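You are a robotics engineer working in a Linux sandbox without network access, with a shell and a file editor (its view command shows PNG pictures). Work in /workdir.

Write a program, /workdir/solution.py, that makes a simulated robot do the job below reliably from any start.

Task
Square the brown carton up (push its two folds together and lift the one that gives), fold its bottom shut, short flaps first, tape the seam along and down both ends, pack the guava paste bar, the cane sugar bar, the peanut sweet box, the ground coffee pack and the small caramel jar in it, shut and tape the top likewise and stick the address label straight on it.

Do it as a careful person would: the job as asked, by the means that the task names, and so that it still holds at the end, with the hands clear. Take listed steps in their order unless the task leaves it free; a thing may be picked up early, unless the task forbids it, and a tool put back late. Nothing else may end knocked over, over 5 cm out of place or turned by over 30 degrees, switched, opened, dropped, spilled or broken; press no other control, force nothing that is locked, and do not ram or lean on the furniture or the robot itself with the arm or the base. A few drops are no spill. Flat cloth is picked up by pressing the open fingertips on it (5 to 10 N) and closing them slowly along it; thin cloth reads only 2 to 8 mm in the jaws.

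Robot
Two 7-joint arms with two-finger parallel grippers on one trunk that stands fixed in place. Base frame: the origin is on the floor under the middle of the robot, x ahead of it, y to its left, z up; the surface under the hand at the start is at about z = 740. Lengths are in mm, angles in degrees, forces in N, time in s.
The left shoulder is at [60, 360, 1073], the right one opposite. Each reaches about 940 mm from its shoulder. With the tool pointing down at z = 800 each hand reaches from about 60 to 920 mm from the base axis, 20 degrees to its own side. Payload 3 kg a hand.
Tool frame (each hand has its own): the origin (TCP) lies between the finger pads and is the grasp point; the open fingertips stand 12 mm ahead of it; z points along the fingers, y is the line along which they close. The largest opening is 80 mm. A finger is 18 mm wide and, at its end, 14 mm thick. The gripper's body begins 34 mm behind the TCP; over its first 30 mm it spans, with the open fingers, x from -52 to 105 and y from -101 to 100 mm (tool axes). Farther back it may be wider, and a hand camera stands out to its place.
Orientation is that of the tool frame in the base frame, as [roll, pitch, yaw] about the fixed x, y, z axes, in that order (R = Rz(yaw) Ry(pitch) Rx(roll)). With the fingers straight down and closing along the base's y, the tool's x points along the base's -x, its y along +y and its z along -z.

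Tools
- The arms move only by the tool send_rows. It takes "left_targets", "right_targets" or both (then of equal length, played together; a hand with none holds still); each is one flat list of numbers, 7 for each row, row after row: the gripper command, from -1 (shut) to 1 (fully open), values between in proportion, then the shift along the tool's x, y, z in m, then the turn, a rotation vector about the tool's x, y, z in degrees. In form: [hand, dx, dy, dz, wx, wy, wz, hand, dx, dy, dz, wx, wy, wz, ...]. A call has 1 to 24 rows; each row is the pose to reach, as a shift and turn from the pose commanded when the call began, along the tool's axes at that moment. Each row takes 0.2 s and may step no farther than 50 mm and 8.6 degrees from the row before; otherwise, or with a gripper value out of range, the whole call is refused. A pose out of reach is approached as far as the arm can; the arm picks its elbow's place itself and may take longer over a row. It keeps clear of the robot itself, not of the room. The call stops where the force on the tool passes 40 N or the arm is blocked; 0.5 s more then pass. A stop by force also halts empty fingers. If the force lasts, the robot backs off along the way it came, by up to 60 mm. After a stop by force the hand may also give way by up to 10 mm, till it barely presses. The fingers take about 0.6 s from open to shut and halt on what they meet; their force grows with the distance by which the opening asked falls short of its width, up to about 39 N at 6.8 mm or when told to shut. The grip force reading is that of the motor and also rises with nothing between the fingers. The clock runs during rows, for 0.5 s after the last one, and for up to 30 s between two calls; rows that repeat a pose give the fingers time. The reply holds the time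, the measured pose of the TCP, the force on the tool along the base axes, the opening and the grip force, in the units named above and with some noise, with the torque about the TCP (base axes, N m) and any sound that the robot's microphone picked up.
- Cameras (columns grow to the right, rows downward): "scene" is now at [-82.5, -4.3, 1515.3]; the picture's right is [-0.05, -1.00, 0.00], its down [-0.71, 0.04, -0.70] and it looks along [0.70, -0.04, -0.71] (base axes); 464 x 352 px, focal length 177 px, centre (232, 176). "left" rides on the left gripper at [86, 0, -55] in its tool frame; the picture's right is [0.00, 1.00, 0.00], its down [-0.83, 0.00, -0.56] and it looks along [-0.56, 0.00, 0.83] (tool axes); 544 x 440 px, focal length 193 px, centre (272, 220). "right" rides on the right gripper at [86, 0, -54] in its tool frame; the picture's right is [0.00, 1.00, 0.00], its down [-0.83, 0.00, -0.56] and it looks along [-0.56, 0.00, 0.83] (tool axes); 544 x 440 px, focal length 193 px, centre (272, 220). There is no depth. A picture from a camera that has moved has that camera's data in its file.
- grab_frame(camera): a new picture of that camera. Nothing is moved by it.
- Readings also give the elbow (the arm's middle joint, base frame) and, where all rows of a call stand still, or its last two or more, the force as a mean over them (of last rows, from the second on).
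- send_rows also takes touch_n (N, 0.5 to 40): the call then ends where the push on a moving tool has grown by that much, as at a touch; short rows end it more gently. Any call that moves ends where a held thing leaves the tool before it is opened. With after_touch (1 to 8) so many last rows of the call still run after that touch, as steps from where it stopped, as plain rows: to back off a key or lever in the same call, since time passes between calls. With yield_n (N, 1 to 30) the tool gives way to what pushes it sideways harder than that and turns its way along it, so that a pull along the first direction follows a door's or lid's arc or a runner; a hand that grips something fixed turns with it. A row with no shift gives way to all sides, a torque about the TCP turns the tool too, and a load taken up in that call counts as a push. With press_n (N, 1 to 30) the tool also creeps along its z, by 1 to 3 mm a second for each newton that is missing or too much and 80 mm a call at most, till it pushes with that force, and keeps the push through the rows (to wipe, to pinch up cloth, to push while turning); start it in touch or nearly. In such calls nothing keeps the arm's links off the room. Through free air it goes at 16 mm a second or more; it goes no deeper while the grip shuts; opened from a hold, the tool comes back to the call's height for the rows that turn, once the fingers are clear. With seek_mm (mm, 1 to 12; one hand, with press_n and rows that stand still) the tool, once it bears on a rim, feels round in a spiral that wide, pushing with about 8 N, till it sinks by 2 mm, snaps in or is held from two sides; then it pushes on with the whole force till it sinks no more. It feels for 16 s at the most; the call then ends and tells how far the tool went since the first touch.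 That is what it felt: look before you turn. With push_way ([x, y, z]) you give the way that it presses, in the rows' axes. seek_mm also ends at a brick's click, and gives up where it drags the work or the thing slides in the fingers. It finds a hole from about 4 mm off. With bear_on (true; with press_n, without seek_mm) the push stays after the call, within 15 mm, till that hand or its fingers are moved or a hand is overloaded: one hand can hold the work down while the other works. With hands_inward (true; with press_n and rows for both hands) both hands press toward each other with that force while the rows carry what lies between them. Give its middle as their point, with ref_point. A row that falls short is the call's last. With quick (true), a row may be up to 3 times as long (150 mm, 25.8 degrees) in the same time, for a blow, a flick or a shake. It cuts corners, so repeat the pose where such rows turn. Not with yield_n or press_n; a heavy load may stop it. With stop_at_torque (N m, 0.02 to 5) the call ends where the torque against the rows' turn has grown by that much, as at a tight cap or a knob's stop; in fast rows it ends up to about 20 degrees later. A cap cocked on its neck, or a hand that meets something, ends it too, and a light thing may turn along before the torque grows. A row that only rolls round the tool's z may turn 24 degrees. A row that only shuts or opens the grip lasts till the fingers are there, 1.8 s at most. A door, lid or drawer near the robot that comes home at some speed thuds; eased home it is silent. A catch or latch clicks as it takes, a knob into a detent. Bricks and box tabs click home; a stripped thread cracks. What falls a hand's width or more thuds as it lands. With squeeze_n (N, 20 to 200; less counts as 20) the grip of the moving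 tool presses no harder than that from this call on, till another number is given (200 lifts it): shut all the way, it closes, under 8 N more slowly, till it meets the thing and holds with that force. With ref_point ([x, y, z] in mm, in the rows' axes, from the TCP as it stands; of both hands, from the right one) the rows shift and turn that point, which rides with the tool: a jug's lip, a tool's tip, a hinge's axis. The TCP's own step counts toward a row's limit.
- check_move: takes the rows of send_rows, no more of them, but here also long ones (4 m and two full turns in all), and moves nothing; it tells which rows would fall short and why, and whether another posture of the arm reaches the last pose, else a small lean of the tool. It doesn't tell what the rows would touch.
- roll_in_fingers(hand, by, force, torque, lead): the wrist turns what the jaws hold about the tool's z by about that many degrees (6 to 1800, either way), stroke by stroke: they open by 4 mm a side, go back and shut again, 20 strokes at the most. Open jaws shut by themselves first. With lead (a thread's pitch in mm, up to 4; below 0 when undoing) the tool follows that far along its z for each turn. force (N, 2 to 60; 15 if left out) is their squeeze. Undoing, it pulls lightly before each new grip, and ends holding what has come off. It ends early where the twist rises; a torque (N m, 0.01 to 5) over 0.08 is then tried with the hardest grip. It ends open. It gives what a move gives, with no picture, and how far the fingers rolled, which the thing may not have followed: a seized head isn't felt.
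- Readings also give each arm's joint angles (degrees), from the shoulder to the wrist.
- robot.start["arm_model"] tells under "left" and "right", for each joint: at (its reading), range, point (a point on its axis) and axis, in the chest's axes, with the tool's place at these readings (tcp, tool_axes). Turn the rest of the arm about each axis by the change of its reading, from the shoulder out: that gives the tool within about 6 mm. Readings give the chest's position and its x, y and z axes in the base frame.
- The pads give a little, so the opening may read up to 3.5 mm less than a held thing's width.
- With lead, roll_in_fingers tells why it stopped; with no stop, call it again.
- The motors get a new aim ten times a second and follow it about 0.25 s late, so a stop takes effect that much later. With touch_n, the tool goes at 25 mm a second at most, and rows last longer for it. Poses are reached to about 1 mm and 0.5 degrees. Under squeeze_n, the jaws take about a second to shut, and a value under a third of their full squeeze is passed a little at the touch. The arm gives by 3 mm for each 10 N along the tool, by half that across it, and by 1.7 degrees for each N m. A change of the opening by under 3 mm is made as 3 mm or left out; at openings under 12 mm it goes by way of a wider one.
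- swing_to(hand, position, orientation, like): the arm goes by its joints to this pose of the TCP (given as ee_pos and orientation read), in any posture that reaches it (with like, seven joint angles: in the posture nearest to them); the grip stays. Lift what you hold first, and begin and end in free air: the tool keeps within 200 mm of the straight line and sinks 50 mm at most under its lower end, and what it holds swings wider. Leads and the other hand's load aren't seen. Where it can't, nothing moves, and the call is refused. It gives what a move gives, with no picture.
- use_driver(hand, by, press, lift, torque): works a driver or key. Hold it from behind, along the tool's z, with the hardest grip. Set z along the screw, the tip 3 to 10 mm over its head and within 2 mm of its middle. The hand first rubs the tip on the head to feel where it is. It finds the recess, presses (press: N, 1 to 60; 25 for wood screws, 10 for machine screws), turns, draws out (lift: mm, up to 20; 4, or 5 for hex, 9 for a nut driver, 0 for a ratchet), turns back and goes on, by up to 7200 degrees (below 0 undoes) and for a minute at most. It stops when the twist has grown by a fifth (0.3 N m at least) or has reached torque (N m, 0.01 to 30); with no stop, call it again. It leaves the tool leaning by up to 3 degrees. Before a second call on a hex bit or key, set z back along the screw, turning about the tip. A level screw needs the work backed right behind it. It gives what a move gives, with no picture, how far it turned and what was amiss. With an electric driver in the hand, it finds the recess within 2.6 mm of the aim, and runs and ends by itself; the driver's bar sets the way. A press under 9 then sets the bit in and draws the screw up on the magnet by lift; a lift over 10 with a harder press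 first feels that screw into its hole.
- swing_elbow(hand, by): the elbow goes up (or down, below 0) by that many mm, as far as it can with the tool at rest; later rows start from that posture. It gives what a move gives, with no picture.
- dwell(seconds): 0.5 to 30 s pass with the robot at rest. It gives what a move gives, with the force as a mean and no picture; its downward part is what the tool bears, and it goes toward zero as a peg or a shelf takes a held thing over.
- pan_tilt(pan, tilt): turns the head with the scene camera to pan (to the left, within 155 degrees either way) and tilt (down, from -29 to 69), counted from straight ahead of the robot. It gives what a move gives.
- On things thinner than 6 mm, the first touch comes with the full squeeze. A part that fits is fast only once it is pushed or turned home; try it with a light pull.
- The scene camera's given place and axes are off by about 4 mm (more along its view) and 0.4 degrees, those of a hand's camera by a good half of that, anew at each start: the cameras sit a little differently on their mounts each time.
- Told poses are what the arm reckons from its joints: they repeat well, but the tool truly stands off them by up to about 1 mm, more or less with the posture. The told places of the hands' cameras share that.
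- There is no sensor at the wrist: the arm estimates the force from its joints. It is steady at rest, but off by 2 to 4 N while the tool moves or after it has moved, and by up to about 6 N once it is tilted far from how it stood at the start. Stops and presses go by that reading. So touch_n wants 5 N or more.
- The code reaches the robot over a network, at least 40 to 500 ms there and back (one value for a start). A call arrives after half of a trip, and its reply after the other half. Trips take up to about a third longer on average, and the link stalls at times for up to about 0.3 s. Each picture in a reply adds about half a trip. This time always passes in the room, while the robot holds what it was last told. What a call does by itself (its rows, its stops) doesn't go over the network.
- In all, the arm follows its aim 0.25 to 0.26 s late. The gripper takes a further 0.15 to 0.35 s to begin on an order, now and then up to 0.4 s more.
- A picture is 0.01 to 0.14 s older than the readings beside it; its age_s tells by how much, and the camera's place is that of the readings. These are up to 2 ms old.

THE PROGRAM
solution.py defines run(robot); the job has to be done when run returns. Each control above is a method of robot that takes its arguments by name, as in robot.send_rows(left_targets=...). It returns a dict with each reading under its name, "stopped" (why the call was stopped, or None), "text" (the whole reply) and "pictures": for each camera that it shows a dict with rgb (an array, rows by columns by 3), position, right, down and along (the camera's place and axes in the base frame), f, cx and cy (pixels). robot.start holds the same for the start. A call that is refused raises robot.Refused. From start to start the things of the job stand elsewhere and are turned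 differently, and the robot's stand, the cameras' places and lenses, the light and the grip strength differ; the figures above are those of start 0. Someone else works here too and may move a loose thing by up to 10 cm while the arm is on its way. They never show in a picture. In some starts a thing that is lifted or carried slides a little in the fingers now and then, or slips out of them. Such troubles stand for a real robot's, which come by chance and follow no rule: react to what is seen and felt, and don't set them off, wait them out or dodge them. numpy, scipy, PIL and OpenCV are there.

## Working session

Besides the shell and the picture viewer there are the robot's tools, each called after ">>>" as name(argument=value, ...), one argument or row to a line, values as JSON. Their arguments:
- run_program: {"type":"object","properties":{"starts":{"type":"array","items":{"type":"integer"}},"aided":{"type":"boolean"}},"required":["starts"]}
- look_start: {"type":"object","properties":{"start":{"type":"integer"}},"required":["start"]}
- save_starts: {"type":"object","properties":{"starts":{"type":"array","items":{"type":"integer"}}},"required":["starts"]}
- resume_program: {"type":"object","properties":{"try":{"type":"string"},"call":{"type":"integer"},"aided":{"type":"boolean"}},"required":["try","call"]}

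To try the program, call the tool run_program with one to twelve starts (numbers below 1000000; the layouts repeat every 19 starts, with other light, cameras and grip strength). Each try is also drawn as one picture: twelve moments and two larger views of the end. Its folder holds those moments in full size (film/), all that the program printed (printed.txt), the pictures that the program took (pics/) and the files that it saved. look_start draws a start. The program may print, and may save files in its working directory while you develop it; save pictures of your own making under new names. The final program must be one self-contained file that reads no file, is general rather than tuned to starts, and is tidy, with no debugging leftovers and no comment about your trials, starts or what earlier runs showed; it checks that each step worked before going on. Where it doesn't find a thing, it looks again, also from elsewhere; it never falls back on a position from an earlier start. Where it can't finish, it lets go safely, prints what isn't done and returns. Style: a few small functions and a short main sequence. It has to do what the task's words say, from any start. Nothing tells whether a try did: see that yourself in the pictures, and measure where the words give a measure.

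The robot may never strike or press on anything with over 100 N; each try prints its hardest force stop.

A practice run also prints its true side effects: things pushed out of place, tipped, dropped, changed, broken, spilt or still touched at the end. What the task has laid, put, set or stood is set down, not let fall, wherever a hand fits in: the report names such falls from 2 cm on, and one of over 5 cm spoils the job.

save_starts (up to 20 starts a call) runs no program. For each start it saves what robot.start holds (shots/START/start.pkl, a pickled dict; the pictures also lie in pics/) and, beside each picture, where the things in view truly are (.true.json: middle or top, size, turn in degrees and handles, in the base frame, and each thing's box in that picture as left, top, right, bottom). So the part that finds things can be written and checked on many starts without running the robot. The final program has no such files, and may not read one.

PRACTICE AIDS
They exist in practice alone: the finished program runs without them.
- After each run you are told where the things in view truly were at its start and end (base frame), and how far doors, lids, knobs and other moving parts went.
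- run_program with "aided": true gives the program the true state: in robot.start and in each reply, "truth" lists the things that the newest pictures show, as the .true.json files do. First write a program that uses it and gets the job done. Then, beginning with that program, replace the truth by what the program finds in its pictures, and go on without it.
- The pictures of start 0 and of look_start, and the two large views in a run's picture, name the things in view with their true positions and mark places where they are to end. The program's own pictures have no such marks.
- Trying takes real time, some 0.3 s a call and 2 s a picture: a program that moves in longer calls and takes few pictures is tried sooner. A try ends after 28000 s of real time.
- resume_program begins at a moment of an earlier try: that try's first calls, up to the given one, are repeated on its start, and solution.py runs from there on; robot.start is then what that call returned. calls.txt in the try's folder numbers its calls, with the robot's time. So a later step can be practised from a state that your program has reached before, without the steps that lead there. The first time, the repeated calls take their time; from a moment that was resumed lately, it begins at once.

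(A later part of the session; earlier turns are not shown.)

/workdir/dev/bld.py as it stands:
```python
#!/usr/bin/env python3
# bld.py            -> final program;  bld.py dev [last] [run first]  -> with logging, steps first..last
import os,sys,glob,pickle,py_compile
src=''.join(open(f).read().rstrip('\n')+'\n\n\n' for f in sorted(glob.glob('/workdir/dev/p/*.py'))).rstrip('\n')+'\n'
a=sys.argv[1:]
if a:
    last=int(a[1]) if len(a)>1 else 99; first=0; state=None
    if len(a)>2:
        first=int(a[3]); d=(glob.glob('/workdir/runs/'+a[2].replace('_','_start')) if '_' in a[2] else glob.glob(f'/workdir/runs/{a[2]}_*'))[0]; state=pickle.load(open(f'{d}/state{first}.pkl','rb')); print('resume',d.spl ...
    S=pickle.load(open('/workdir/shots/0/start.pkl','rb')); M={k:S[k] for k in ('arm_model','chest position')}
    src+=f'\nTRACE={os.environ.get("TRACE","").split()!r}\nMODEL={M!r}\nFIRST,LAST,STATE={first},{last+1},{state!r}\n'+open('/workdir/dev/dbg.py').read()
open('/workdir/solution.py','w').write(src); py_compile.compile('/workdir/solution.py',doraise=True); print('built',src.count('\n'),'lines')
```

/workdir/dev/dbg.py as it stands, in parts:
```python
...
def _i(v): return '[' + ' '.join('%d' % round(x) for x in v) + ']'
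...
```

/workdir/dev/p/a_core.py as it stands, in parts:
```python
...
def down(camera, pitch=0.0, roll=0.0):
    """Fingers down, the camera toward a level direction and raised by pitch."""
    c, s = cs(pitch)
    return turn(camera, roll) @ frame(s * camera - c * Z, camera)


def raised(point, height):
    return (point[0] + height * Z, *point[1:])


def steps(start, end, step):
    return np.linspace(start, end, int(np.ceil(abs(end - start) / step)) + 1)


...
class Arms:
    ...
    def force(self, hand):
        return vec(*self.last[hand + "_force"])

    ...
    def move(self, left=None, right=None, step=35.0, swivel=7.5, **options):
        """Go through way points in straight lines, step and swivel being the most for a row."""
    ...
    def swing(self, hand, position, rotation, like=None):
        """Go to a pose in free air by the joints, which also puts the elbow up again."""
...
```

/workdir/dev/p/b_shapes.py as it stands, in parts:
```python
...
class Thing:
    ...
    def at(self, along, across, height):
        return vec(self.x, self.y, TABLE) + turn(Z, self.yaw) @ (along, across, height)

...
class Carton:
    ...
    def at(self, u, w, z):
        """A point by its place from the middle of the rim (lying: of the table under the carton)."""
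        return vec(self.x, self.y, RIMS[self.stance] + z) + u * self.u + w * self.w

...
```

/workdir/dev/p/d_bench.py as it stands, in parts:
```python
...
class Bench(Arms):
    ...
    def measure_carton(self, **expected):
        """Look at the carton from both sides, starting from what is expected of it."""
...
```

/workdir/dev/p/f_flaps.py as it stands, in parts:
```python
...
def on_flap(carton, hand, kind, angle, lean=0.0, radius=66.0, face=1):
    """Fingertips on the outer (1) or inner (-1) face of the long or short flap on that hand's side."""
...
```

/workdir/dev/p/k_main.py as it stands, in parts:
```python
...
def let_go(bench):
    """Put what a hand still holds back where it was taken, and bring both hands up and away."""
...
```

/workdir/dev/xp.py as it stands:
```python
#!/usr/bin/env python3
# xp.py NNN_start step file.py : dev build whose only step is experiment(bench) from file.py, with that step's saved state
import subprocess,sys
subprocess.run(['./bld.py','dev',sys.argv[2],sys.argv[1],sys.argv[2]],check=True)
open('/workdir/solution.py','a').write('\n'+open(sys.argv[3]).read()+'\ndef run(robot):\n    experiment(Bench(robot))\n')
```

```bash
cd /workdir/dev; cat > x1.py <<'P'
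def experiment(bench):
    first=True
    for name,w,pitch,top in [('base',50,0,38)]*5+[('camup',57,8,38)]*5+[('lean28',50,0,28)]*4:
        carton=bench.carton
        def outside(angle):
            lean, radius = np.interp(angle, (-60, 0, 60), (10, 25, top)), np.interp(angle, (-60, -20, 10, 60), (66, 74, 74, 52))
            return on_flap(carton, 'right', "long", angle, lean, radius)
        try:
            bench.swing("left", carton.at(0, 100, 170), down(carton.w,pitch))
            bench.swing("right", carton.at(0, -190, 170), outside(-70)[1])
            bench.move(left=[(carton.at(0, w, 130), None, 80), (carton.at(0, w, 65),)])
            bench.move(left=(carton.at(0, w, 4),), step=8)
            beside = carton.at(0, -190, 20)
            bench.move(right=[(beside + 110 * Z, *outside(-70)[1:]), (beside,)])
            for a, b in ((-70, 16), (22, 52), (58, 93)):
                bench.move(**{**bench.aim, 'right': [outside(angle) for angle in steps(a, b, 5)]})
            r='ok'
        except Failed as e:
            r=str(e)[:30]+f' from {a}'
            if first: print(bench.last['text']); first=False
        print(name,r,_i(bench.last['right_joint angles']),_i(bench.force('right')))
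        bench.move(left=[(carton.at(0, 55, 70),), (carton.at(0, 130, 160),)])
        bench.move(right=[*(outside(a) for a in range(70,10,-10)),(carton.at(0,-100,170),)])
        # pull the right flap open again while the left steadies nothing
        def inside(angle): return on_flap(carton,'right','long',angle,np.interp(angle,(-40,0),(0,12)),face=-1)
        try:
            bench.swing('right',carton.at(0,-10,170),inside(20)[1])
            bench.move(right=[(carton.at(0,-8,60),None,50),(carton.at(0,-35,58),),*map(inside,steps(25,-95,6))])
            bench.move(right=[inside(-60),inside(-40),raised(inside(-40),125)])
            bench.measure_carton(left=-55,right=-45)
        except Failed as e: print('reset',str(e)[:60]); let_go(bench)
P
./xp.py 109_101 6 x1.py
```

```text
resume 109_start101 call 75
built 1513 lines
```

>>> resume_program(
  try="109_start101",
  call=75,
  aided=true,
)

```text
start 101: the program crashed; ended at 178 s after 13 calls; force stops 0; side effects: none; picture: runs/111_start101/film.png
truly, at the start (base frame, mm): brown carton middle [676.0, 15.0, 742.0], turned -80.0 degrees; guava paste bar middle [622.0, 216.0, 756.0], turned 133.0 degrees; brown carton inside top [632.0, 7.0, 828.0], turned -80.0 degrees; cane sugar bar middle [860.0, 263.0, 754.0], turned -134.0 degrees; peanut sweet box middle [738.0, 280.0, 757.0], turned -119.0 degrees; ground coffee pack middle [865.0, 412.0, 759.0], turned 116.0 degrees; small caramel jar middle [680.0, 434.0, 770.0], turned -130.0 degrees; address label middle [674.0, -577.0, 815.0], turned -70.0 degrees; brown carton back bottom flap middle [614.0, -169.0, 752.0], turned to 0.0 degrees (shut 90.0, open 0.0); brown carton back wall middle [707.0, -152.0, 752.0], turned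 to 178.0 degrees (shut 90.0, open 0.0); brown carton front bottom flap middle [583.0, -2.0, 742.0], turned to 0.0 degrees (shut 90.0, open 0.0); brown carton back top flap middle [799.0, -135.0, 752.0], turned to 0.0 degrees (shut 90.0, open 0.0); brown carton left bottom flap middle [581.0, 33.0, 749.0], turned to 0.0 degrees (shut 90.0, open 0.0); brown carton left wall middle [669.0, 50.0, 749.0], turned to 2.0 degrees (shut 90.0, open 0.0); brown carton front top flap middle [768.0, 32.0, 742.0], turned to 0.0 degrees (shut 90.0, open 0.0); red tape gun middle [739.0, -374.0, 769.0], turned 0.0 degrees
truly, at the end (base frame, mm): brown carton middle [684.0, 49.0, 876.0], turned 136.0 degrees; guava paste bar middle [621.0, 225.0, 756.0], turned 135.0 degrees; brown carton inside top [624.0, -13.0, 921.0], turned 136.0 degrees; cane sugar bar middle [860.0, 263.0, 754.0], turned -134.0 degrees; peanut sweet box middle [738.0, 280.0, 757.0], turned -119.0 degrees; ground coffee pack middle [865.0, 412.0, 759.0], turned 116.0 degrees; small caramel jar middle [680.0, 434.0, 770.0], turned -130.0 degrees; address label middle [674.0, -577.0, 815.0], turned -70.0 degrees; brown carton front bottom flap middle [708.0, 74.0, 953.0], turned to -53.9 degrees (shut 90.0, open 0.0); brown carton left bottom flap middle [679.0, -67.0, 926.0], turned to 85.9 degrees (shut 90.0, open 0.0); brown carton back bottom flap middle [582.0, -50.0, 956.0], turned to 47.2 degrees (shut 90.0, open 0.0); brown carton right bottom flap middle [565.0, 42.0, 925.0], turned to 88.2 degrees (shut 90.0, open 0.0); brown carton left wall middle [709.0, -97.0, 876.0], turned to 88.7 degrees (shut 90.0, open 0.0); brown carton right wall middle [535.0, 73.0, 876.0], turned to 88.7 degrees (shut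 90.0, open 0.0); brown carton back wall middle [560.0, -73.0, 876.0], turned to 91.3 degrees (shut 90.0, open 0.0); brown carton front top flap middle [684.0, 48.0, 783.0], turned to 0.7 degrees (shut 90.0, open 0.0)
truly, parts that move: brown carton back bottom flap turns from 90 (shut) to 0 (open) degrees: 0 at the start, -89.8 to 90 on the way, 47.2 at the end; brown carton back wall turns from 90 (shut) to 0 (open) degrees: 178 at the start, 45 to 178 on the way, 91.3 at the end; brown carton front bottom flap turns from 90 (shut) to 0 (open) degrees: 0 at the start, -107.6 to 0.7 on the way, -53.9 at the end; brown carton back top flap turns from 90 (shut) to 0 (open) degrees: 0 at the start, 0 to 0.6 on the way, 0.4 at the end; brown carton left bottom flap turns from 90 (shut) to 0 (open) degrees: 0 at the start, 0 to 127.4 on the way, 85.9 at the end; brown carton left wall turns from 90 (shut) to 0 (open) degrees: 2 at the start, 2 to 135 on the way, 88.7 at the end; brown carton front top flap turns from 90 (shut) to 0 (open) degrees: 0 at the start, 0 to 1 on the way, 0.7 at the end; brown carton left top flap turns from 90 (shut) to 0 (open) degrees: 0 at the start, 0 to 0 on the way, 0 at the end
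base ok [-4 21 40 131 42 -5 -59] [-1 3 5]
Traceback (most recent call last):
  File "solution.py", line 247, in swing
    self.call("swing_to", [hand], **target)
    ~~~~~~~~~^^^^^^^^^^^^^^^^^^^^^^^^^^^^^^
  File "solution.py", line 1439, in call
    try: return _call(self, tool, hands, **a)
                ~~~~~^^^^^^^^^^^^^^^^^^^^^^^^
  File "solution.py", line 166, in call
    self.last = getattr(self.robot, tool)(**arguments)
                ~~~~~~~~~~~~~~~~~~~~~~~~~^^^^^^^^^^^^^
  File "solution.py", line 1493, in f
    _n[0] += 1; return getattr(robot, name)(**a)
                       ~~~~~~~~~~~~~~~~~~~~^^^^^
Refused: it found no way there; nothing moved

During handling of the above exception, another exception occurred:

Traceback (most recent call last):
  File "solution.py", line 1548, in run
    experiment(Bench(robot))
    ~~~~~~~~~~^^^^^^^^^^^^^^
  File "solution.py", line 1541, in experiment
    bench.swing('right',carton.at(0,-10,170),inside(20)[1])
    ~~~~~~~~~~~^^^^^^^^^^^^^^^^^^^^^^^^^^^^^^^^^^^^^^^^^^^^
  File "solution.py", line 251, in swing
    self.call("swing_to", [hand], **target)
    ~~~~~~~~~^^^^^^^^^^^^^^^^^^^^^^^^^^^^^^
  File "solution.py", line 1439, in call
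    try: return _call(self, tool, hands, **a)
                ~~~~~^^^^^^^^^^^^^^^^^^^^^^^^
  File "solution.py", line 166, in call
    self.last = getattr(self.robot, tool)(**arguments)
                ~~~~~~~~~~~~~~~~~~~~~~~~~^^^^^^^^^^^^^
  File "solution.py", line 1493, in f
    _n[0] += 1; return getattr(robot, name)(**a)
                       ~~~~~~~~~~~~~~~~~~~~^^^^^
Refused: it found no way there; nothing moved
```

```bash
cd /workdir/dev; wc -l p/*.py; cat p/a_core.py p/b_*.py
```

```text
  279 p/a_core.py
  140 p/b_shapes.py
  116 p/c_see.py
  128 p/d_bench.py
  152 p/e_square.py
  101 p/f_flaps.py
  193 p/g_tape.py
   72 p/h_flip.py
   97 p/i_pack.py
   72 p/j_label.py
   66 p/k_main.py
 1416 total
"""Make up a carton, pack it, tape it shut and label it with a two-armed robot.

Lengths are in mm, angles in degrees and forces in N, in the robot's base frame.
A way point is (position, rotation, jaw opening); a None or missing entry stays as it is.
"""
from collections import namedtuple
from contextlib import suppress
from dataclasses import dataclass, replace
from functools import partial
from itertools import product

import cv2
import numpy as np
from scipy.ndimage import binary_erosion, binary_fill_holes
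from scipy.spatial.transform import Rotation

X, Y, Z = np.eye(3)
TABLE = 740.0
SIDES = {"left": 1, "right": -1}
SHOULDERS = {hand: np.array([60.0, 360 * side, 1073]) for hand, side in SIDES.items()}


class Failed(Exception):
    """A step did not work."""


class Slipped(Failed):
    """The thing in the jaws has left them."""


def require(condition, complaint):
    if not condition:
        raise Failed(complaint)


# ---------------------------------------------------------------- geometry

def vec(*values):
    return np.array(values, float)


def unit(v):
    return v / np.linalg.norm(v)


def cs(angle):
    return np.cos(np.radians(angle)), np.sin(np.radians(angle))


def heading(yaw):
    return vec(*cs(yaw), 0)


def bearing(v):
    return np.degrees(np.arctan2(v[1], v[0]))


def turn(axis, angle):
    return cv2.Rodrigues(axis * np.radians(angle))[0]


def frame(z, x):
    """Axes with that z, and x as near to the given one as it can be."""
    z = unit(z)
    x = unit(x - z * (x @ z))
    return np.column_stack([x, np.cross(z, x), z])


def down(camera, pitch=0.0, roll=0.0):
    """Fingers down, the camera toward a level direction and raised by pitch."""
    c, s = cs(pitch)
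    return turn(camera, roll) @ frame(s * camera - c * Z, camera)


def raised(point, height):
    return (point[0] + height * Z, *point[1:])


def steps(start, end, step):
    return np.linspace(start, end, int(np.ceil(abs(end - start) / step)) + 1)


def roomiest(options, clearance, enough):
    """The first option that leaves room enough, else the one that leaves most."""
    tried = []
    for option in options:
        tried.append((clearance(option), option))
        if tried[-1][0] >= enough:
            break
    return max(tried, key=lambda result: result[0])[1]


# ---------------------------------------------------------------- the arms

class Linkage:
    """An arm's joints, after the robot's own model of them."""

    def __init__(self, start, hand):
        model, chest = start["arm_model"][hand], vec(*start["chest position"])
        self.hand, self.zero, self.axes = hand, vec(*model["at"]), np.array(model["axis"], float)
        self.points, self.tcp, self.tool = model["point"] + chest, model["tcp"] + chest, np.transpose(model["tool_axes"])
        self.low, self.high = np.transpose(model["range"])
        self.low[3] = 30  # the elbow is as good as stretched there

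    def forward(self, angles):
        """The tool's pose, and how each joint moves it."""
        R, shift, points, axes = np.eye(3), np.zeros(3), [], []
        for point, axis, angle in zip(self.points, self.axes, angles - self.zero):
            points.append(R @ point + shift)
            axes.append(R @ axis)
            R = turn(axes[-1], angle) @ R
            shift = points[-1] - R @ point
        p = R @ self.tcp + shift
        return p, R @ self.tool, np.vstack([np.cross(axes, p - points).T / 300, np.transpose(axes)])

    def reach(self, angles, p, R):
        """Joint angles near the given ones that give a pose, and how far they keep from their ends."""
        for _ in range(20):
            there, axes, jacobian = self.forward(angles)
            error = np.r_[(p - there) / 300, cv2.Rodrigues(R @ axes.T)[0].ravel()]
            if np.linalg.norm(error) < 0.004:
                return angles, np.minimum(angles - self.low, self.high - angles).min()
            push = np.linalg.solve(jacobian @ jacobian.T + 0.001 * np.eye(6), error)
            angles = angles + np.degrees(jacobian.T @ push) * min(1, 0.4 / np.linalg.norm(error))
        return angles, -90

    def usual(self, p, R, swivel=0):
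        """Roughly the joint angles for a pose with the elbow up, or swivelled aside."""
        azimuth = -SIDES[self.hand] * bearing(p - 200 * R[:, 2] - SHOULDERS[self.hand])
        last = azimuth + SIDES[self.hand] * bearing(-R[:, 0])
        return vec(azimuth - 0.7 * swivel, 25, swivel, 105, 0, 60, (last + 225) % 360 - 225)

    def posture(self, ways):
        """The joint angles in which to begin these way points, and how far they then keep from their ends."""
        def trial(swivel):
            results = [(self.usual(*ways[0][:2], swivel), 90)]
            for way in ways:
                results.append(self.reach(results[-1][0], *way[:2]))
            return results[1][0], min(margin for _, margin in results)

        return roomiest(map(trial, (0, 35, -35)), lambda result: result[1], 20)


class Arms:
    """Leads the hands through way points and keeps the newest readings."""

    def __init__(self, robot):
        self.robot, self.last, self.sounds, self.fallen = robot, robot.start, [], False
        self.linkage = {hand: Linkage(robot.start, hand) for hand in SIDES}
        self.aim = {hand: (*self.pose(hand), 0 if self.last[hand + "_finger_force"] > 8
                           else self.width(hand)) for hand in SIDES}

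    def pose(self, hand):
        angles = self.last[hand + "_orientation"]
        return (vec(*self.last[hand + "_ee_pos"]),
                Rotation.from_euler("xyz", angles, degrees=True).as_matrix())

    def force(self, hand):
        return vec(*self.last[hand + "_force"])

    def width(self, hand):
        return min(80.0, self.last[hand + "_width"])

    def call(self, tool, hands, **arguments):
        """Use a tool that moves. True if it ended at a touch that was asked for."""
        self.last = getattr(self.robot, tool)(**arguments)
        text, stopped = self.last["text"], self.last["stopped"] or ""
        for line in text.splitlines():
            if line.startswith("heard:"):
                self.sounds += line[6:].replace(",", " ").split()
        for hand in hands:
            self.aim[hand] = (*self.pose(hand), self.aim[hand][2])
        if "left the tool" in stopped:
            self.fallen = True
            raise Slipped("it slipped out of the fingers")
        if "as much as was asked" in stopped:
            return True
        require(not stopped, stopped)
        require("out of reach" not in text, "a pose was out of reach")
        return False

    def play(self, paths, **options):
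        """Send way points, one for each row, as one call."""
        before = dict(self.aim)
        for hand, path in paths.items():
            origin, axes, _ = before[hand]
            options[hand + "_targets"] = [round(float(value), 6) for p, R, opening in path for value in (
                opening / 40 - 1, *axes.T @ (p - origin) / 1000,
                *Rotation.from_matrix(axes.T @ R).as_rotvec(degrees=True))]
            self.aim[hand] = path[-1]
        if self.call("send_rows", paths, **options):
            return True
        for hand, path in paths.items():
            p, R, opening = path[-1]
            there, force = self.pose(hand)[0], self.force(hand)
            if "press_n" in options:
                way = before[hand][1] @ options.get("push_way", Z)
                self.aim[hand] = (there + way * max(0, -force @ way) / 2.7, R, opening)
            elif np.linalg.norm(there - p) < 15 and (
                    np.linalg.norm(p - before[hand][0]) < 60 or np.linalg.norm(force) > 5):
                self.aim[hand] = path[-1]
        return False

    def move(self, left=None, right=None, step=35.0, swivel=7.5, **options):
        """Go through way points in straight lines, step and swivel being the most for a row."""
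        goals = {hand: way if isinstance(way, list) else [way]
                 for hand, way in (("left", left), ("right", right)) if way is not None}
        paths = {hand: [self.aim[hand]] for hand in goals}
        for i in range(max(map(len, goals.values()))):
            legs = {}
            for hand, way in goals.items():
                start, given = paths[hand][-1], (*way[min(i, len(way) - 1)], None, None)
                p, R, opening = (old if new is None else new for old, new in zip(start, given))
                legs[hand] = (start, p - start[0], Rotation.from_matrix(start[1].T @ R).as_rotvec(), opening)
            rows = int(np.ceil(max(max(1, np.linalg.norm(shift) / step, np.degrees(np.linalg.norm(spin)) / swivel)
                                   for _, shift, spin, _ in legs.values()) - 1e-6))
            for (hand, (start, shift, spin, opening)), k in product(legs.items(), np.arange(1, rows + 1) / rows):
                paths[hand].append((start[0] + k * shift, start[1] @ Rotation.from_rotvec(k * spin).as_matrix(), opening))
        return any(self.play({hand: path[i:i + 24] for hand, path in paths.items()}, **options)
                   for i in range(1, len(paths[hand]), 24))

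    def shift(self, hand, by, **options):
        return self.move(**{hand: (self.aim[hand][0] + by,)}, **options)

    def grip(self, hand, opening):
        self.move(**{hand: [(None, None, opening)] * 5})

    def press(self, hand, force, way, rows=8, **options):
        """Creep along a direction until the hand pushes with that force."""
        self.move(**{hand: [self.aim[hand]] * rows}, **self.pushing(hand, force, way), **options)

    def rub(self, hand, by, force, way, **options):
        """Shift the hand while it pushes along another direction."""
        self.shift(hand, by, **self.pushing(hand, force, way), **options)

    def pushing(self, hand, force, way):
        return dict(press_n=force, push_way=(self.aim[hand][1].T @ way).tolist())

    def swing(self, hand, position, rotation, like=None):
        """Go to a pose in free air by the joints, which also puts the elbow up again."""
        if like is None:
            like = self.linkage[hand].usual(position, rotation)
        angles = Rotation.from_matrix(rotation).as_euler("xyz", degrees=True)
        target = dict(hand=hand, position=position.tolist(), orientation=angles.tolist(),
                      like=[float(value) for value in like])
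        try:
            self.call("swing_to", [hand], **target)
        except self.robot.Refused:
            between = (self.aim[hand][0] + position) / 2
            self.move(**{hand: (vec(*between[:2], max(between[2], position[2]) + 80),)})
            self.call("swing_to", [hand], **target)

    def carry(self, hand, position, rotation):
        """Go to a pose in a straight line if the joints allow it, else up and round by the joints."""
        p, R, _ = self.aim[hand]
        angles, spin = vec(*self.last[hand + "_joint angles"]), cv2.Rodrigues(R.T @ rotation)[0]
        for k in np.linspace(0, 1, 9)[1:]:
            angles, margin = self.linkage[hand].reach(angles, p + k * (position - p), R @ cv2.Rodrigues(k * spin)[0])
            if margin < 8:
                self.move(**{hand: lifted(self.aim[hand])})
                self.swing(hand, position + 120 * Z, rotation)
                break
        self.move(**{hand: (position, rotation)})

    def lower(self, hand, position):
        """Go down to a place, or until the load stands on something."""
        for _ in range(4):
            height = self.aim[hand][0][2]
            if not self.move(**{hand: (position,)}, step=5, touch_n=10) or self.aim[hand][0][2] > height - 3:
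                return

    def elbow(self, hand, height):
        self.call("swing_elbow", [], hand=hand, by=float(height - self.last[hand + "_elbow"][2]))

    def park(self, *hands):
        for hand in hands or SIDES:
            self.swing(hand, vec(620, 330 * SIDES[hand], 1100), down(-X))


# ---------------------------------------------------------------- shapes

Block = namedtuple("Block", "middle half axes")
CORNERS = np.array(list(product((-1, 1), repeat=3)), float)


def block(middle, size, axes=np.eye(3)):
    return Block(vec(*middle), vec(*size) / 2, axes)


def drum(middle, diameter, height):
    return [block(middle, (diameter, 0.27 * diameter, height), turn(Z, a)) for a in range(0, 180, 30)]


def placed(blocks, origin, axes):
    return [Block(origin + axes @ b.middle, b.half, axes @ b.axes) for b in blocks]


def corners(b):
    return b.middle + (CORNERS * b.half) @ b.axes.T


def skin(b, spacing=12):
    """Points spread over a block's faces."""
    grid = np.array(list(product(*(steps(-h, h, spacing) for h in b.half))))
    return b.middle + grid[np.isclose(abs(grid), b.half).any(1)] @ b.axes.T


def gap(points, blocks):
    """The least distance from points to blocks, below 0 where they enter one."""
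    beyond = [abs((points - b.middle) @ b.axes) - b.half for b in blocks]
    return min(((np.linalg.norm(np.maximum(d, 0), axis=1) + np.minimum(d.max(1), 0)).min() for d in beyond),
               default=np.inf)


HAND = np.vstack([skin(b) for b in (
    block((0, 0, -72), (56, 200, 76)), block((-37, 0, -63), (30, 30, 43)),
    block((88, 0, -63), (33, 20, 43)), *drum((0, 0, -220), 96, 220)[::2])])
FINGER = skin(block((0, 0, -11), (18, 14, 46)), 8)


def room(way, blocks):
    """How far a hand keeps from blocks at these way points."""
    return min((gap(np.vstack([HAND, FINGER + (opening / 2 + 7) * Y, FINGER - (opening / 2 + 7) * Y]) @ R.T + p, blocks)
                for p, R, opening in way), default=np.inf)


def nearest_first(wanted, low, high, step=5):
    return sorted(steps(low, high, step), key=lambda value: abs(value - wanted))


@dataclass(frozen=True)
class Thing:
    """A rigid thing on the table, with its shape about a point of the table's top."""
    x: float
    y: float
    yaw: float
    shape: list

    def at(self, along, across, height):
        return vec(self.x, self.y, TABLE) + turn(Z, self.yaw) @ (along, across, height)

    def blocks(self):
        return placed(self.shape, self.at(0, 0, 0), turn(Z, self.yaw))

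    def distance(self, other):
        return np.hypot(self.x - other.x, self.y - other.y)


END, SIDE, WALL, FLAP, CARD = 122.0, 86.5, 101.0, 85.0, 4.0
RIMS = {"lying": TABLE, "bottom up": TABLE + FLAP + WALL + 1, "upright": TABLE + WALL + 2}


@dataclass(frozen=True)
class Carton:
    """The carton. Standing, u runs along its seam and w to the left of that; lying, u runs through it.

    corner is the angle between its walls. near and far (short), left and right (long) are the
    angles of the upper flaps: 0 straight up, 90 shut, below 0 spread outward.
    """
    x: float
    y: float
    yaw: float
    stance: str
    corner: float = 90.0
    near: float = 0.0
    far: float = 0.0
    left: float = 0.0
    right: float = 0.0

    @property
    def u(self):
        return heading(self.yaw)

    @property
    def w(self):
        return heading(self.yaw + 90)

    @property
    def across(self):
        """From the middle to the left wall's middle."""
        return SIDE * heading(self.yaw + self.corner)

    def at(self, u, w, z):
        """A point by its place from the middle of the rim (lying: of the table under the carton)."""
        return vec(self.x, self.y, RIMS[self.stance] + z) + u * self.u + w * self.w

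    def blocks(self):
        across = heading(self.corner)
        depth = WALL + (0 if self.stance == "upright" else FLAP)
        parts = [block((0, 0, 2 - depth), (2 * END, 2 * SIDE, CARD))] if self.stance == "upright" else []
        for foot, along, half, sunk, angle in (
                (-END * X, across, SIDE, CARD, self.near), (END * X, -across, SIDE, CARD, self.far),
                (SIDE * across, X, END, 0, self.left), (-SIDE * across, -X, END, 0, self.right)):
            wall = frame(Z, along)
            flap = turn(along, angle) @ wall
            parts += [block(foot - depth / 2 * Z, (2 * half, CARD, depth), wall),
                      block(foot - sunk * Z + FLAP / 2 * flap[:, 2], (2 * half - 6, CARD, FLAP), flap)]
        if self.stance == "lying":
            return placed(parts, self.at(-WALL / 2, 0, 4 + SIDE * across[1]), frame(-self.u, -self.w))
        return placed(parts, self.at(0, 0, 0), turn(Z, self.yaw))


def bar(length, width, height):
    return [block((0, 0, height / 2), (length, width, height))]


GUN, LABEL = "tape gun", "address label"
COFFEE, PEANUT, GUAVA = "ground coffee pack", "peanut sweet box", "guava paste bar"
CANE, JAR = "cane sugar bar", "small caramel jar"
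GOODS = {COFFEE: (95, 52, 38), PEANUT: (90, 45, 34), GUAVA: (95, 48, 32), CANE: (85, 50, 28), JAR: (52, 52, 60)}
HANDLE = block((4, 0, 29), (124, 22, 28))
PAPER = block((0, 0, 75), (114, 76, 0.4))
SOLID = {**{name: bar(*size) for name, size in GOODS.items()}, JAR: drum((0, 0, 30), 52, 60),
         GUN: [HANDLE, *drum((129.5, 29.5, 29), 108, 58), block((155, -15, 29), (180, 54, 58))],
         LABEL: [PAPER, block((26, 0, 37.5), (118, 120, 75))]}
COLOURED = {**SOLID, CANE: [block((0, 0, 26), (85, 50, 4))], JAR: drum((0, 0, 56), 50, 8), LABEL: [PAPER],
            GUN: [HANDLE, *drum((129.5, 29.5, 56), 76, 4)]}
```

```bash
cd /workdir/dev; cat p/c_*.py p/d_*.py
```

```text
# ---------------------------------------------------------------- seeing

def above(value, level, width):
    return np.clip((value - level) / width, -1, 1)


def both(*tests):
    return np.min(tests, axis=0)


def is_yellow(red, yellow, light):
    return both(above(yellow - red, 0.3, 0.12), above(red, -0.12, 0.06), above(yellow, 0.3, 0.1))


COLOURS = {
    "card": lambda red, yellow, light: both(above(yellow - 0.35 * red, 0.09, 0.05), above(red, -0.06, 0.05)),
    GUN: lambda red, yellow, light: both(above(red, 0.55, 0.15), above(-yellow, -0.3, 0.1)),
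    LABEL: lambda red, yellow, light: both(above(light, 0.3, 0.2), above(-yellow, -0.1, 0.05)),
    GUAVA: lambda red, yellow, light: both(above(red, 0.3, 0.15), above(-yellow, -0.25, 0.1)),
    CANE: lambda red, yellow, light: both(above(light, 0.28, 0.15), above(-yellow, -0.38, 0.08), above(-red, -0.2, 0.08)),
    COFFEE: lambda red, yellow, light: both(above(-red, 0.16, 0.08), above(yellow, -0.02, 0.05), above(-light, -0.3, 0.1)),
    PEANUT: is_yellow,
    JAR: is_yellow,
}


class View:
    """A hand camera's picture as redness, yellowness and lightness, counted from those of the table."""

    def __init__(self, picture):
        self.picture = picture
        rgb = cv2.GaussianBlur(np.float32(picture["rgb"]), (0, 0), 0.6)
        r, g, b = np.log(rgb[:int(picture["cy"] + 0.25 * picture["f"])] + 4).transpose(2, 0, 1)
        self.tints = np.dstack([r - g, g - b, (r + g + b) / 3])
        table = self.sample(self.tints, plane(TABLE, 10), np.nan).reshape(-1, 3)
        table = table[np.isfinite(table[:, 0])]
        dull = table[:, 0] + table[:, 1]
        self.tints[..., :2] -= np.median(table[dull <= np.percentile(dull, 40), :2], axis=0)
        self.tints[..., 2] -= cv2.medianBlur(np.uint8(45 * self.tints[..., 2]), 151) / 45

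    def project(self, points):
        """Columns and rows, whole numbers being the pixels' middles."""
        p = self.picture
        right, low, depth = ((points - p["position"]) @ vec(*p[axis]) for axis in ("right", "down", "along"))
        scale = p["f"] / np.maximum(depth, 1)
        return np.stack([p["cx"] - 0.5 + right * scale, p["cy"] - 0.5 + low * scale], -1)

    def sample(self, image, points, outside=0.0):
        return cv2.remap(image, np.float32(self.project(points)), None, cv2.INTER_LINEAR, borderValue=(outside,) * 3)

    def evidence(self, colour):
        """From -1 to 1 for each pixel: how well it has that colour, print and creases aside."""
        found = np.float32(COLOURS[colour](*self.tints.transpose(2, 0, 1)))
        found = cv2.morphologyEx(found, cv2.MORPH_CLOSE, np.ones((3, 3)))
        inside = binary_erosion(binary_fill_holes(found > 0))
        return np.where(inside, np.float32(1), found)


def plane(height, spacing, xs=(520, 970)):
    """A grid over the table's working part, at a height."""
    x, y = np.meshgrid(np.arange(*xs, spacing), np.arange(-720, 720, spacing), indexing="ij")
    return np.dstack([x, y, np.full(x.shape, height)])


def outline(shape, polygons):
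    mask = np.zeros(shape, np.uint8)
    for points in polygons:
        cv2.fillConvexPoly(mask, cv2.convexHull(np.int32(np.clip(points, -1e4, 1e4) * 16)), 1, shift=4)
    return mask


def fit(views, colour, thing, **strides):
    """Adjust the named fields of a thing until its outline covers its colour in all views.

    Gives the thing and the share of its outline that has the colour.
    """
    maps = [cv2.resize(view.evidence(colour), None, fx=2, fy=2) for view in views]

    def cover(candidate):
        points = np.array([corners(b) for b in candidate.blocks()])
        masks = [outline(image.shape, 2 * view.project(points) + 0.5) for view, image in zip(views, maps)]
        areas = [cv2.countNonZero(mask) for mask in masks]
        return sum(cv2.mean(image, mask)[0] * area for image, mask, area in zip(maps, masks, areas)), sum(areas)

    best = cover(thing)
    for scale in (1, 1 / 2, 1 / 4, 1 / 8, 1 / 16, 1 / 32):
        for _ in range(12):
            before = best
            for (name, stride), sign in product(strides.items(), (1, -1)):
                candidate = replace(thing, **{name: getattr(thing, name) + sign * scale * stride})
                score = cover(candidate)
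                if score[0] > best[0]:
                    thing, best = candidate, score
            if best is before:
                break
    return thing, (1 + best[0] / max(best[1], 1)) / 2


def search(view, colour, shape, yaws, hidden=(), xs=(520, 970), spacing=4):
    """Slide a shape over the table at these yaws: where it fits its colour best, and how well."""
    grid = plane(TABLE + max(corners(b)[:, 2].max() for b in shape), spacing, xs)
    found = np.maximum(view.evidence(colour), 0)
    found[outline(found.shape, [view.project(corners(b)) for b in hidden]) > 0] = 0
    found = view.sample(found, grid)
    reach = int(max(np.linalg.norm(corners(b)[:, :2], axis=1).max() for b in shape) / spacing) + 5
    best = (-np.inf, None)
    for yaw in yaws:
        inner = outline((2 * reach + 1,) * 2, [corners(b)[:, 1::-1] / spacing + reach
                                               for b in placed(shape, np.zeros(3), turn(Z, yaw))])
        ring = cv2.dilate(inner, np.ones((7, 7))) - inner
        score = cv2.filter2D(found, -1, inner / inner.sum() - 1.3 * ring / ring.sum(), borderType=cv2.BORDER_CONSTANT)
        if score.max() > best[0]:
            best = (score.max(), Thing(*grid.reshape(-1, 3)[score.argmax(), :2], yaw, shape))
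    return best[1], best[0]


# ---------------------------------------------------------------- finding things

LOOKOUTS = ((620, 330, 1100), (700, 480, 1060), (700, 200, 1120), (560, 100, 1200))


def fit_thing(view, name, guess):
    return fit([view], name, guess, x=8, y=8, yaw=0 if name == JAR else 6)


def spot(view, name, hidden):
    """The thing as it lies in a view, or None."""
    yaws = {JAR: [0], LABEL: range(-60, 61, 10), GUN: range(-180, 180, 10)}.get(name, range(-90, 90, 10))
    found = [(1.15, None)]
    for _ in range(3):
        guess, score = search(view, name, COLOURED[name], yaws, hidden)
        thing, share = fit_thing(view, name, guess)
        found.append((score + share if score > 0.35 and share > 0.65 else 0, thing))
        if score + share > 1.45:
            break
        hidden = hidden + guess.blocks()
    return max(found, key=lambda result: result[0])[1]


def lifted(way, height=960):
    """A way point above a grasp, high enough to clear the flaps and near enough to be reached."""
    (x, y, _), R, *_ = way
    return vec(min(x, 800), y, height), R


def grasp_ways(way):
    """From high above to the grasp, and up again."""
    p, R, _ = way
    return [(p - 130 * R[:, 2] + 90 * Z, R), (p - 130 * R[:, 2], R), (p, R), (p + 40 * Z, R), lifted(way)]


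class Bench(Arms):
    """The arms, with what their cameras have found on the table."""

    def __init__(self, robot):
        super().__init__(robot)
        self.things, self.carton, self.gun_place, self.taken = {}, None, None, None

    def view(self, hand):
        return View(self.robot.grab_frame(camera=hand)["pictures"][hand])

    def lookouts(self, *hands):
        """Views of the table from one place after another."""
        for x, y, z in LOOKOUTS:
            for hand in hands:
                place = vec(x, SIDES[hand] * max(y, 200 * (len(hands) - 1)), z)
                if np.linalg.norm(self.aim[hand][0] - place) > 5:
                    self.swing(hand, place, down(-X))
            yield [self.view(hand) for hand in hands]

    def obstacles(self, *but):
        return [b for name, thing in self.things.items() if name not in but
                for b in replace(thing, shape=SOLID[name]).blocks()]

    def find(self, *names):
        """Look for things that lie on one side of the table."""
        missing = list(names)
        for (view,) in self.lookouts("left" if names[0] in GOODS else "right"):
            for name in list(missing):
                thing = spot(view, name, self.carton.blocks() + self.obstacles(*missing))
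                if thing:
                    self.things[name] = thing
                    missing.remove(name)
            if not missing:
                return
        raise Failed("not to be seen: " + ", ".join(missing))

    def around(self, name):
        return self.obstacles(name) + self.carton.blocks()

    def grasp_room(self, hand, way, obstacles):
        """The room that the hand has at a grasp, or the arm's joints where that is less."""
        p, R, opening = way
        free = room([way, (p - 60 * R[:, 2], R, opening)], obstacles)
        return free - 50 if free < -10 else min(free, 2 * self.linkage[hand].posture(grasp_ways(way))[1] - 10)

    def approach(self, hand, name, grasp, like=None):
        """Hover before a thing, seeing that it still lies there. Gives the way point that grasps it."""
        for _ in range(4):
            before = self.things[name]
            way = grasp(before)
            high, hover, *_ = grasp_ways(way)
            self.swing(hand, *high, like or self.linkage[hand].posture(grasp_ways(way))[0])
            self.move(**{hand: (*hover, way[2])})
            self.things[name], share = fit_thing(self.view(hand), name, before)
            if share < 0.8:
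                self.shift(hand, 90 * Z)
                self.find(name)
            elif before.distance(self.things[name]) < 12:
                return grasp(self.things[name])
        raise Failed(f"the {name} does not stay in its place")

    def take(self, hand, way, width):
        """Move in, shut the fingers and see that something of that width is between them."""
        p, R, opening = way
        self.move(**{hand: (p - 40 * R[:, 2], R, opening)})
        require(not self.move(**{hand: way}, step=5, touch_n=14), "something is in the way of the fingers")
        self.grip(hand, 0)
        require(abs(self.width(hand) + 1 - width) < 4, "the fingers have missed")
        self.taken, self.fallen = way, False

    def find_flat_carton(self):
        for views in self.lookouts(*SIDES):
            guess = max((search(view, "card", bar(272, 412, 12), range(-30, 31, 10)) for view in views),
                        key=lambda result: result[1])[0]
            self.carton, share = fit(views, "card", Carton(guess.x, guess.y, guess.yaw, "lying", 2), x=16, y=16, yaw=6)
            if share > 0.9:
                return self.carton
        raise Failed("the carton is not to be seen")

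    def measure_carton(self, **expected):
        """Look at the carton from both sides, starting from what is expected of it."""
        carton = replace(self.carton, **expected)
        bends = {} if carton.stance == "lying" else dict(near=16, far=16, left=16, right=16)
        for height in (1190, 1250):
            for hand, side in SIDES.items():
                self.swing(hand, vec(600, carton.y + 220 * side, height), down(side * Y, -22))
            carton, share = fit([self.view(hand) for hand in SIDES], "card", carton, x=12, y=12, yaw=6, corner=8, **bends)
            if share > 0.85:
                self.carton = carton
                return carton
        raise Failed("the carton does not look as it should")
```

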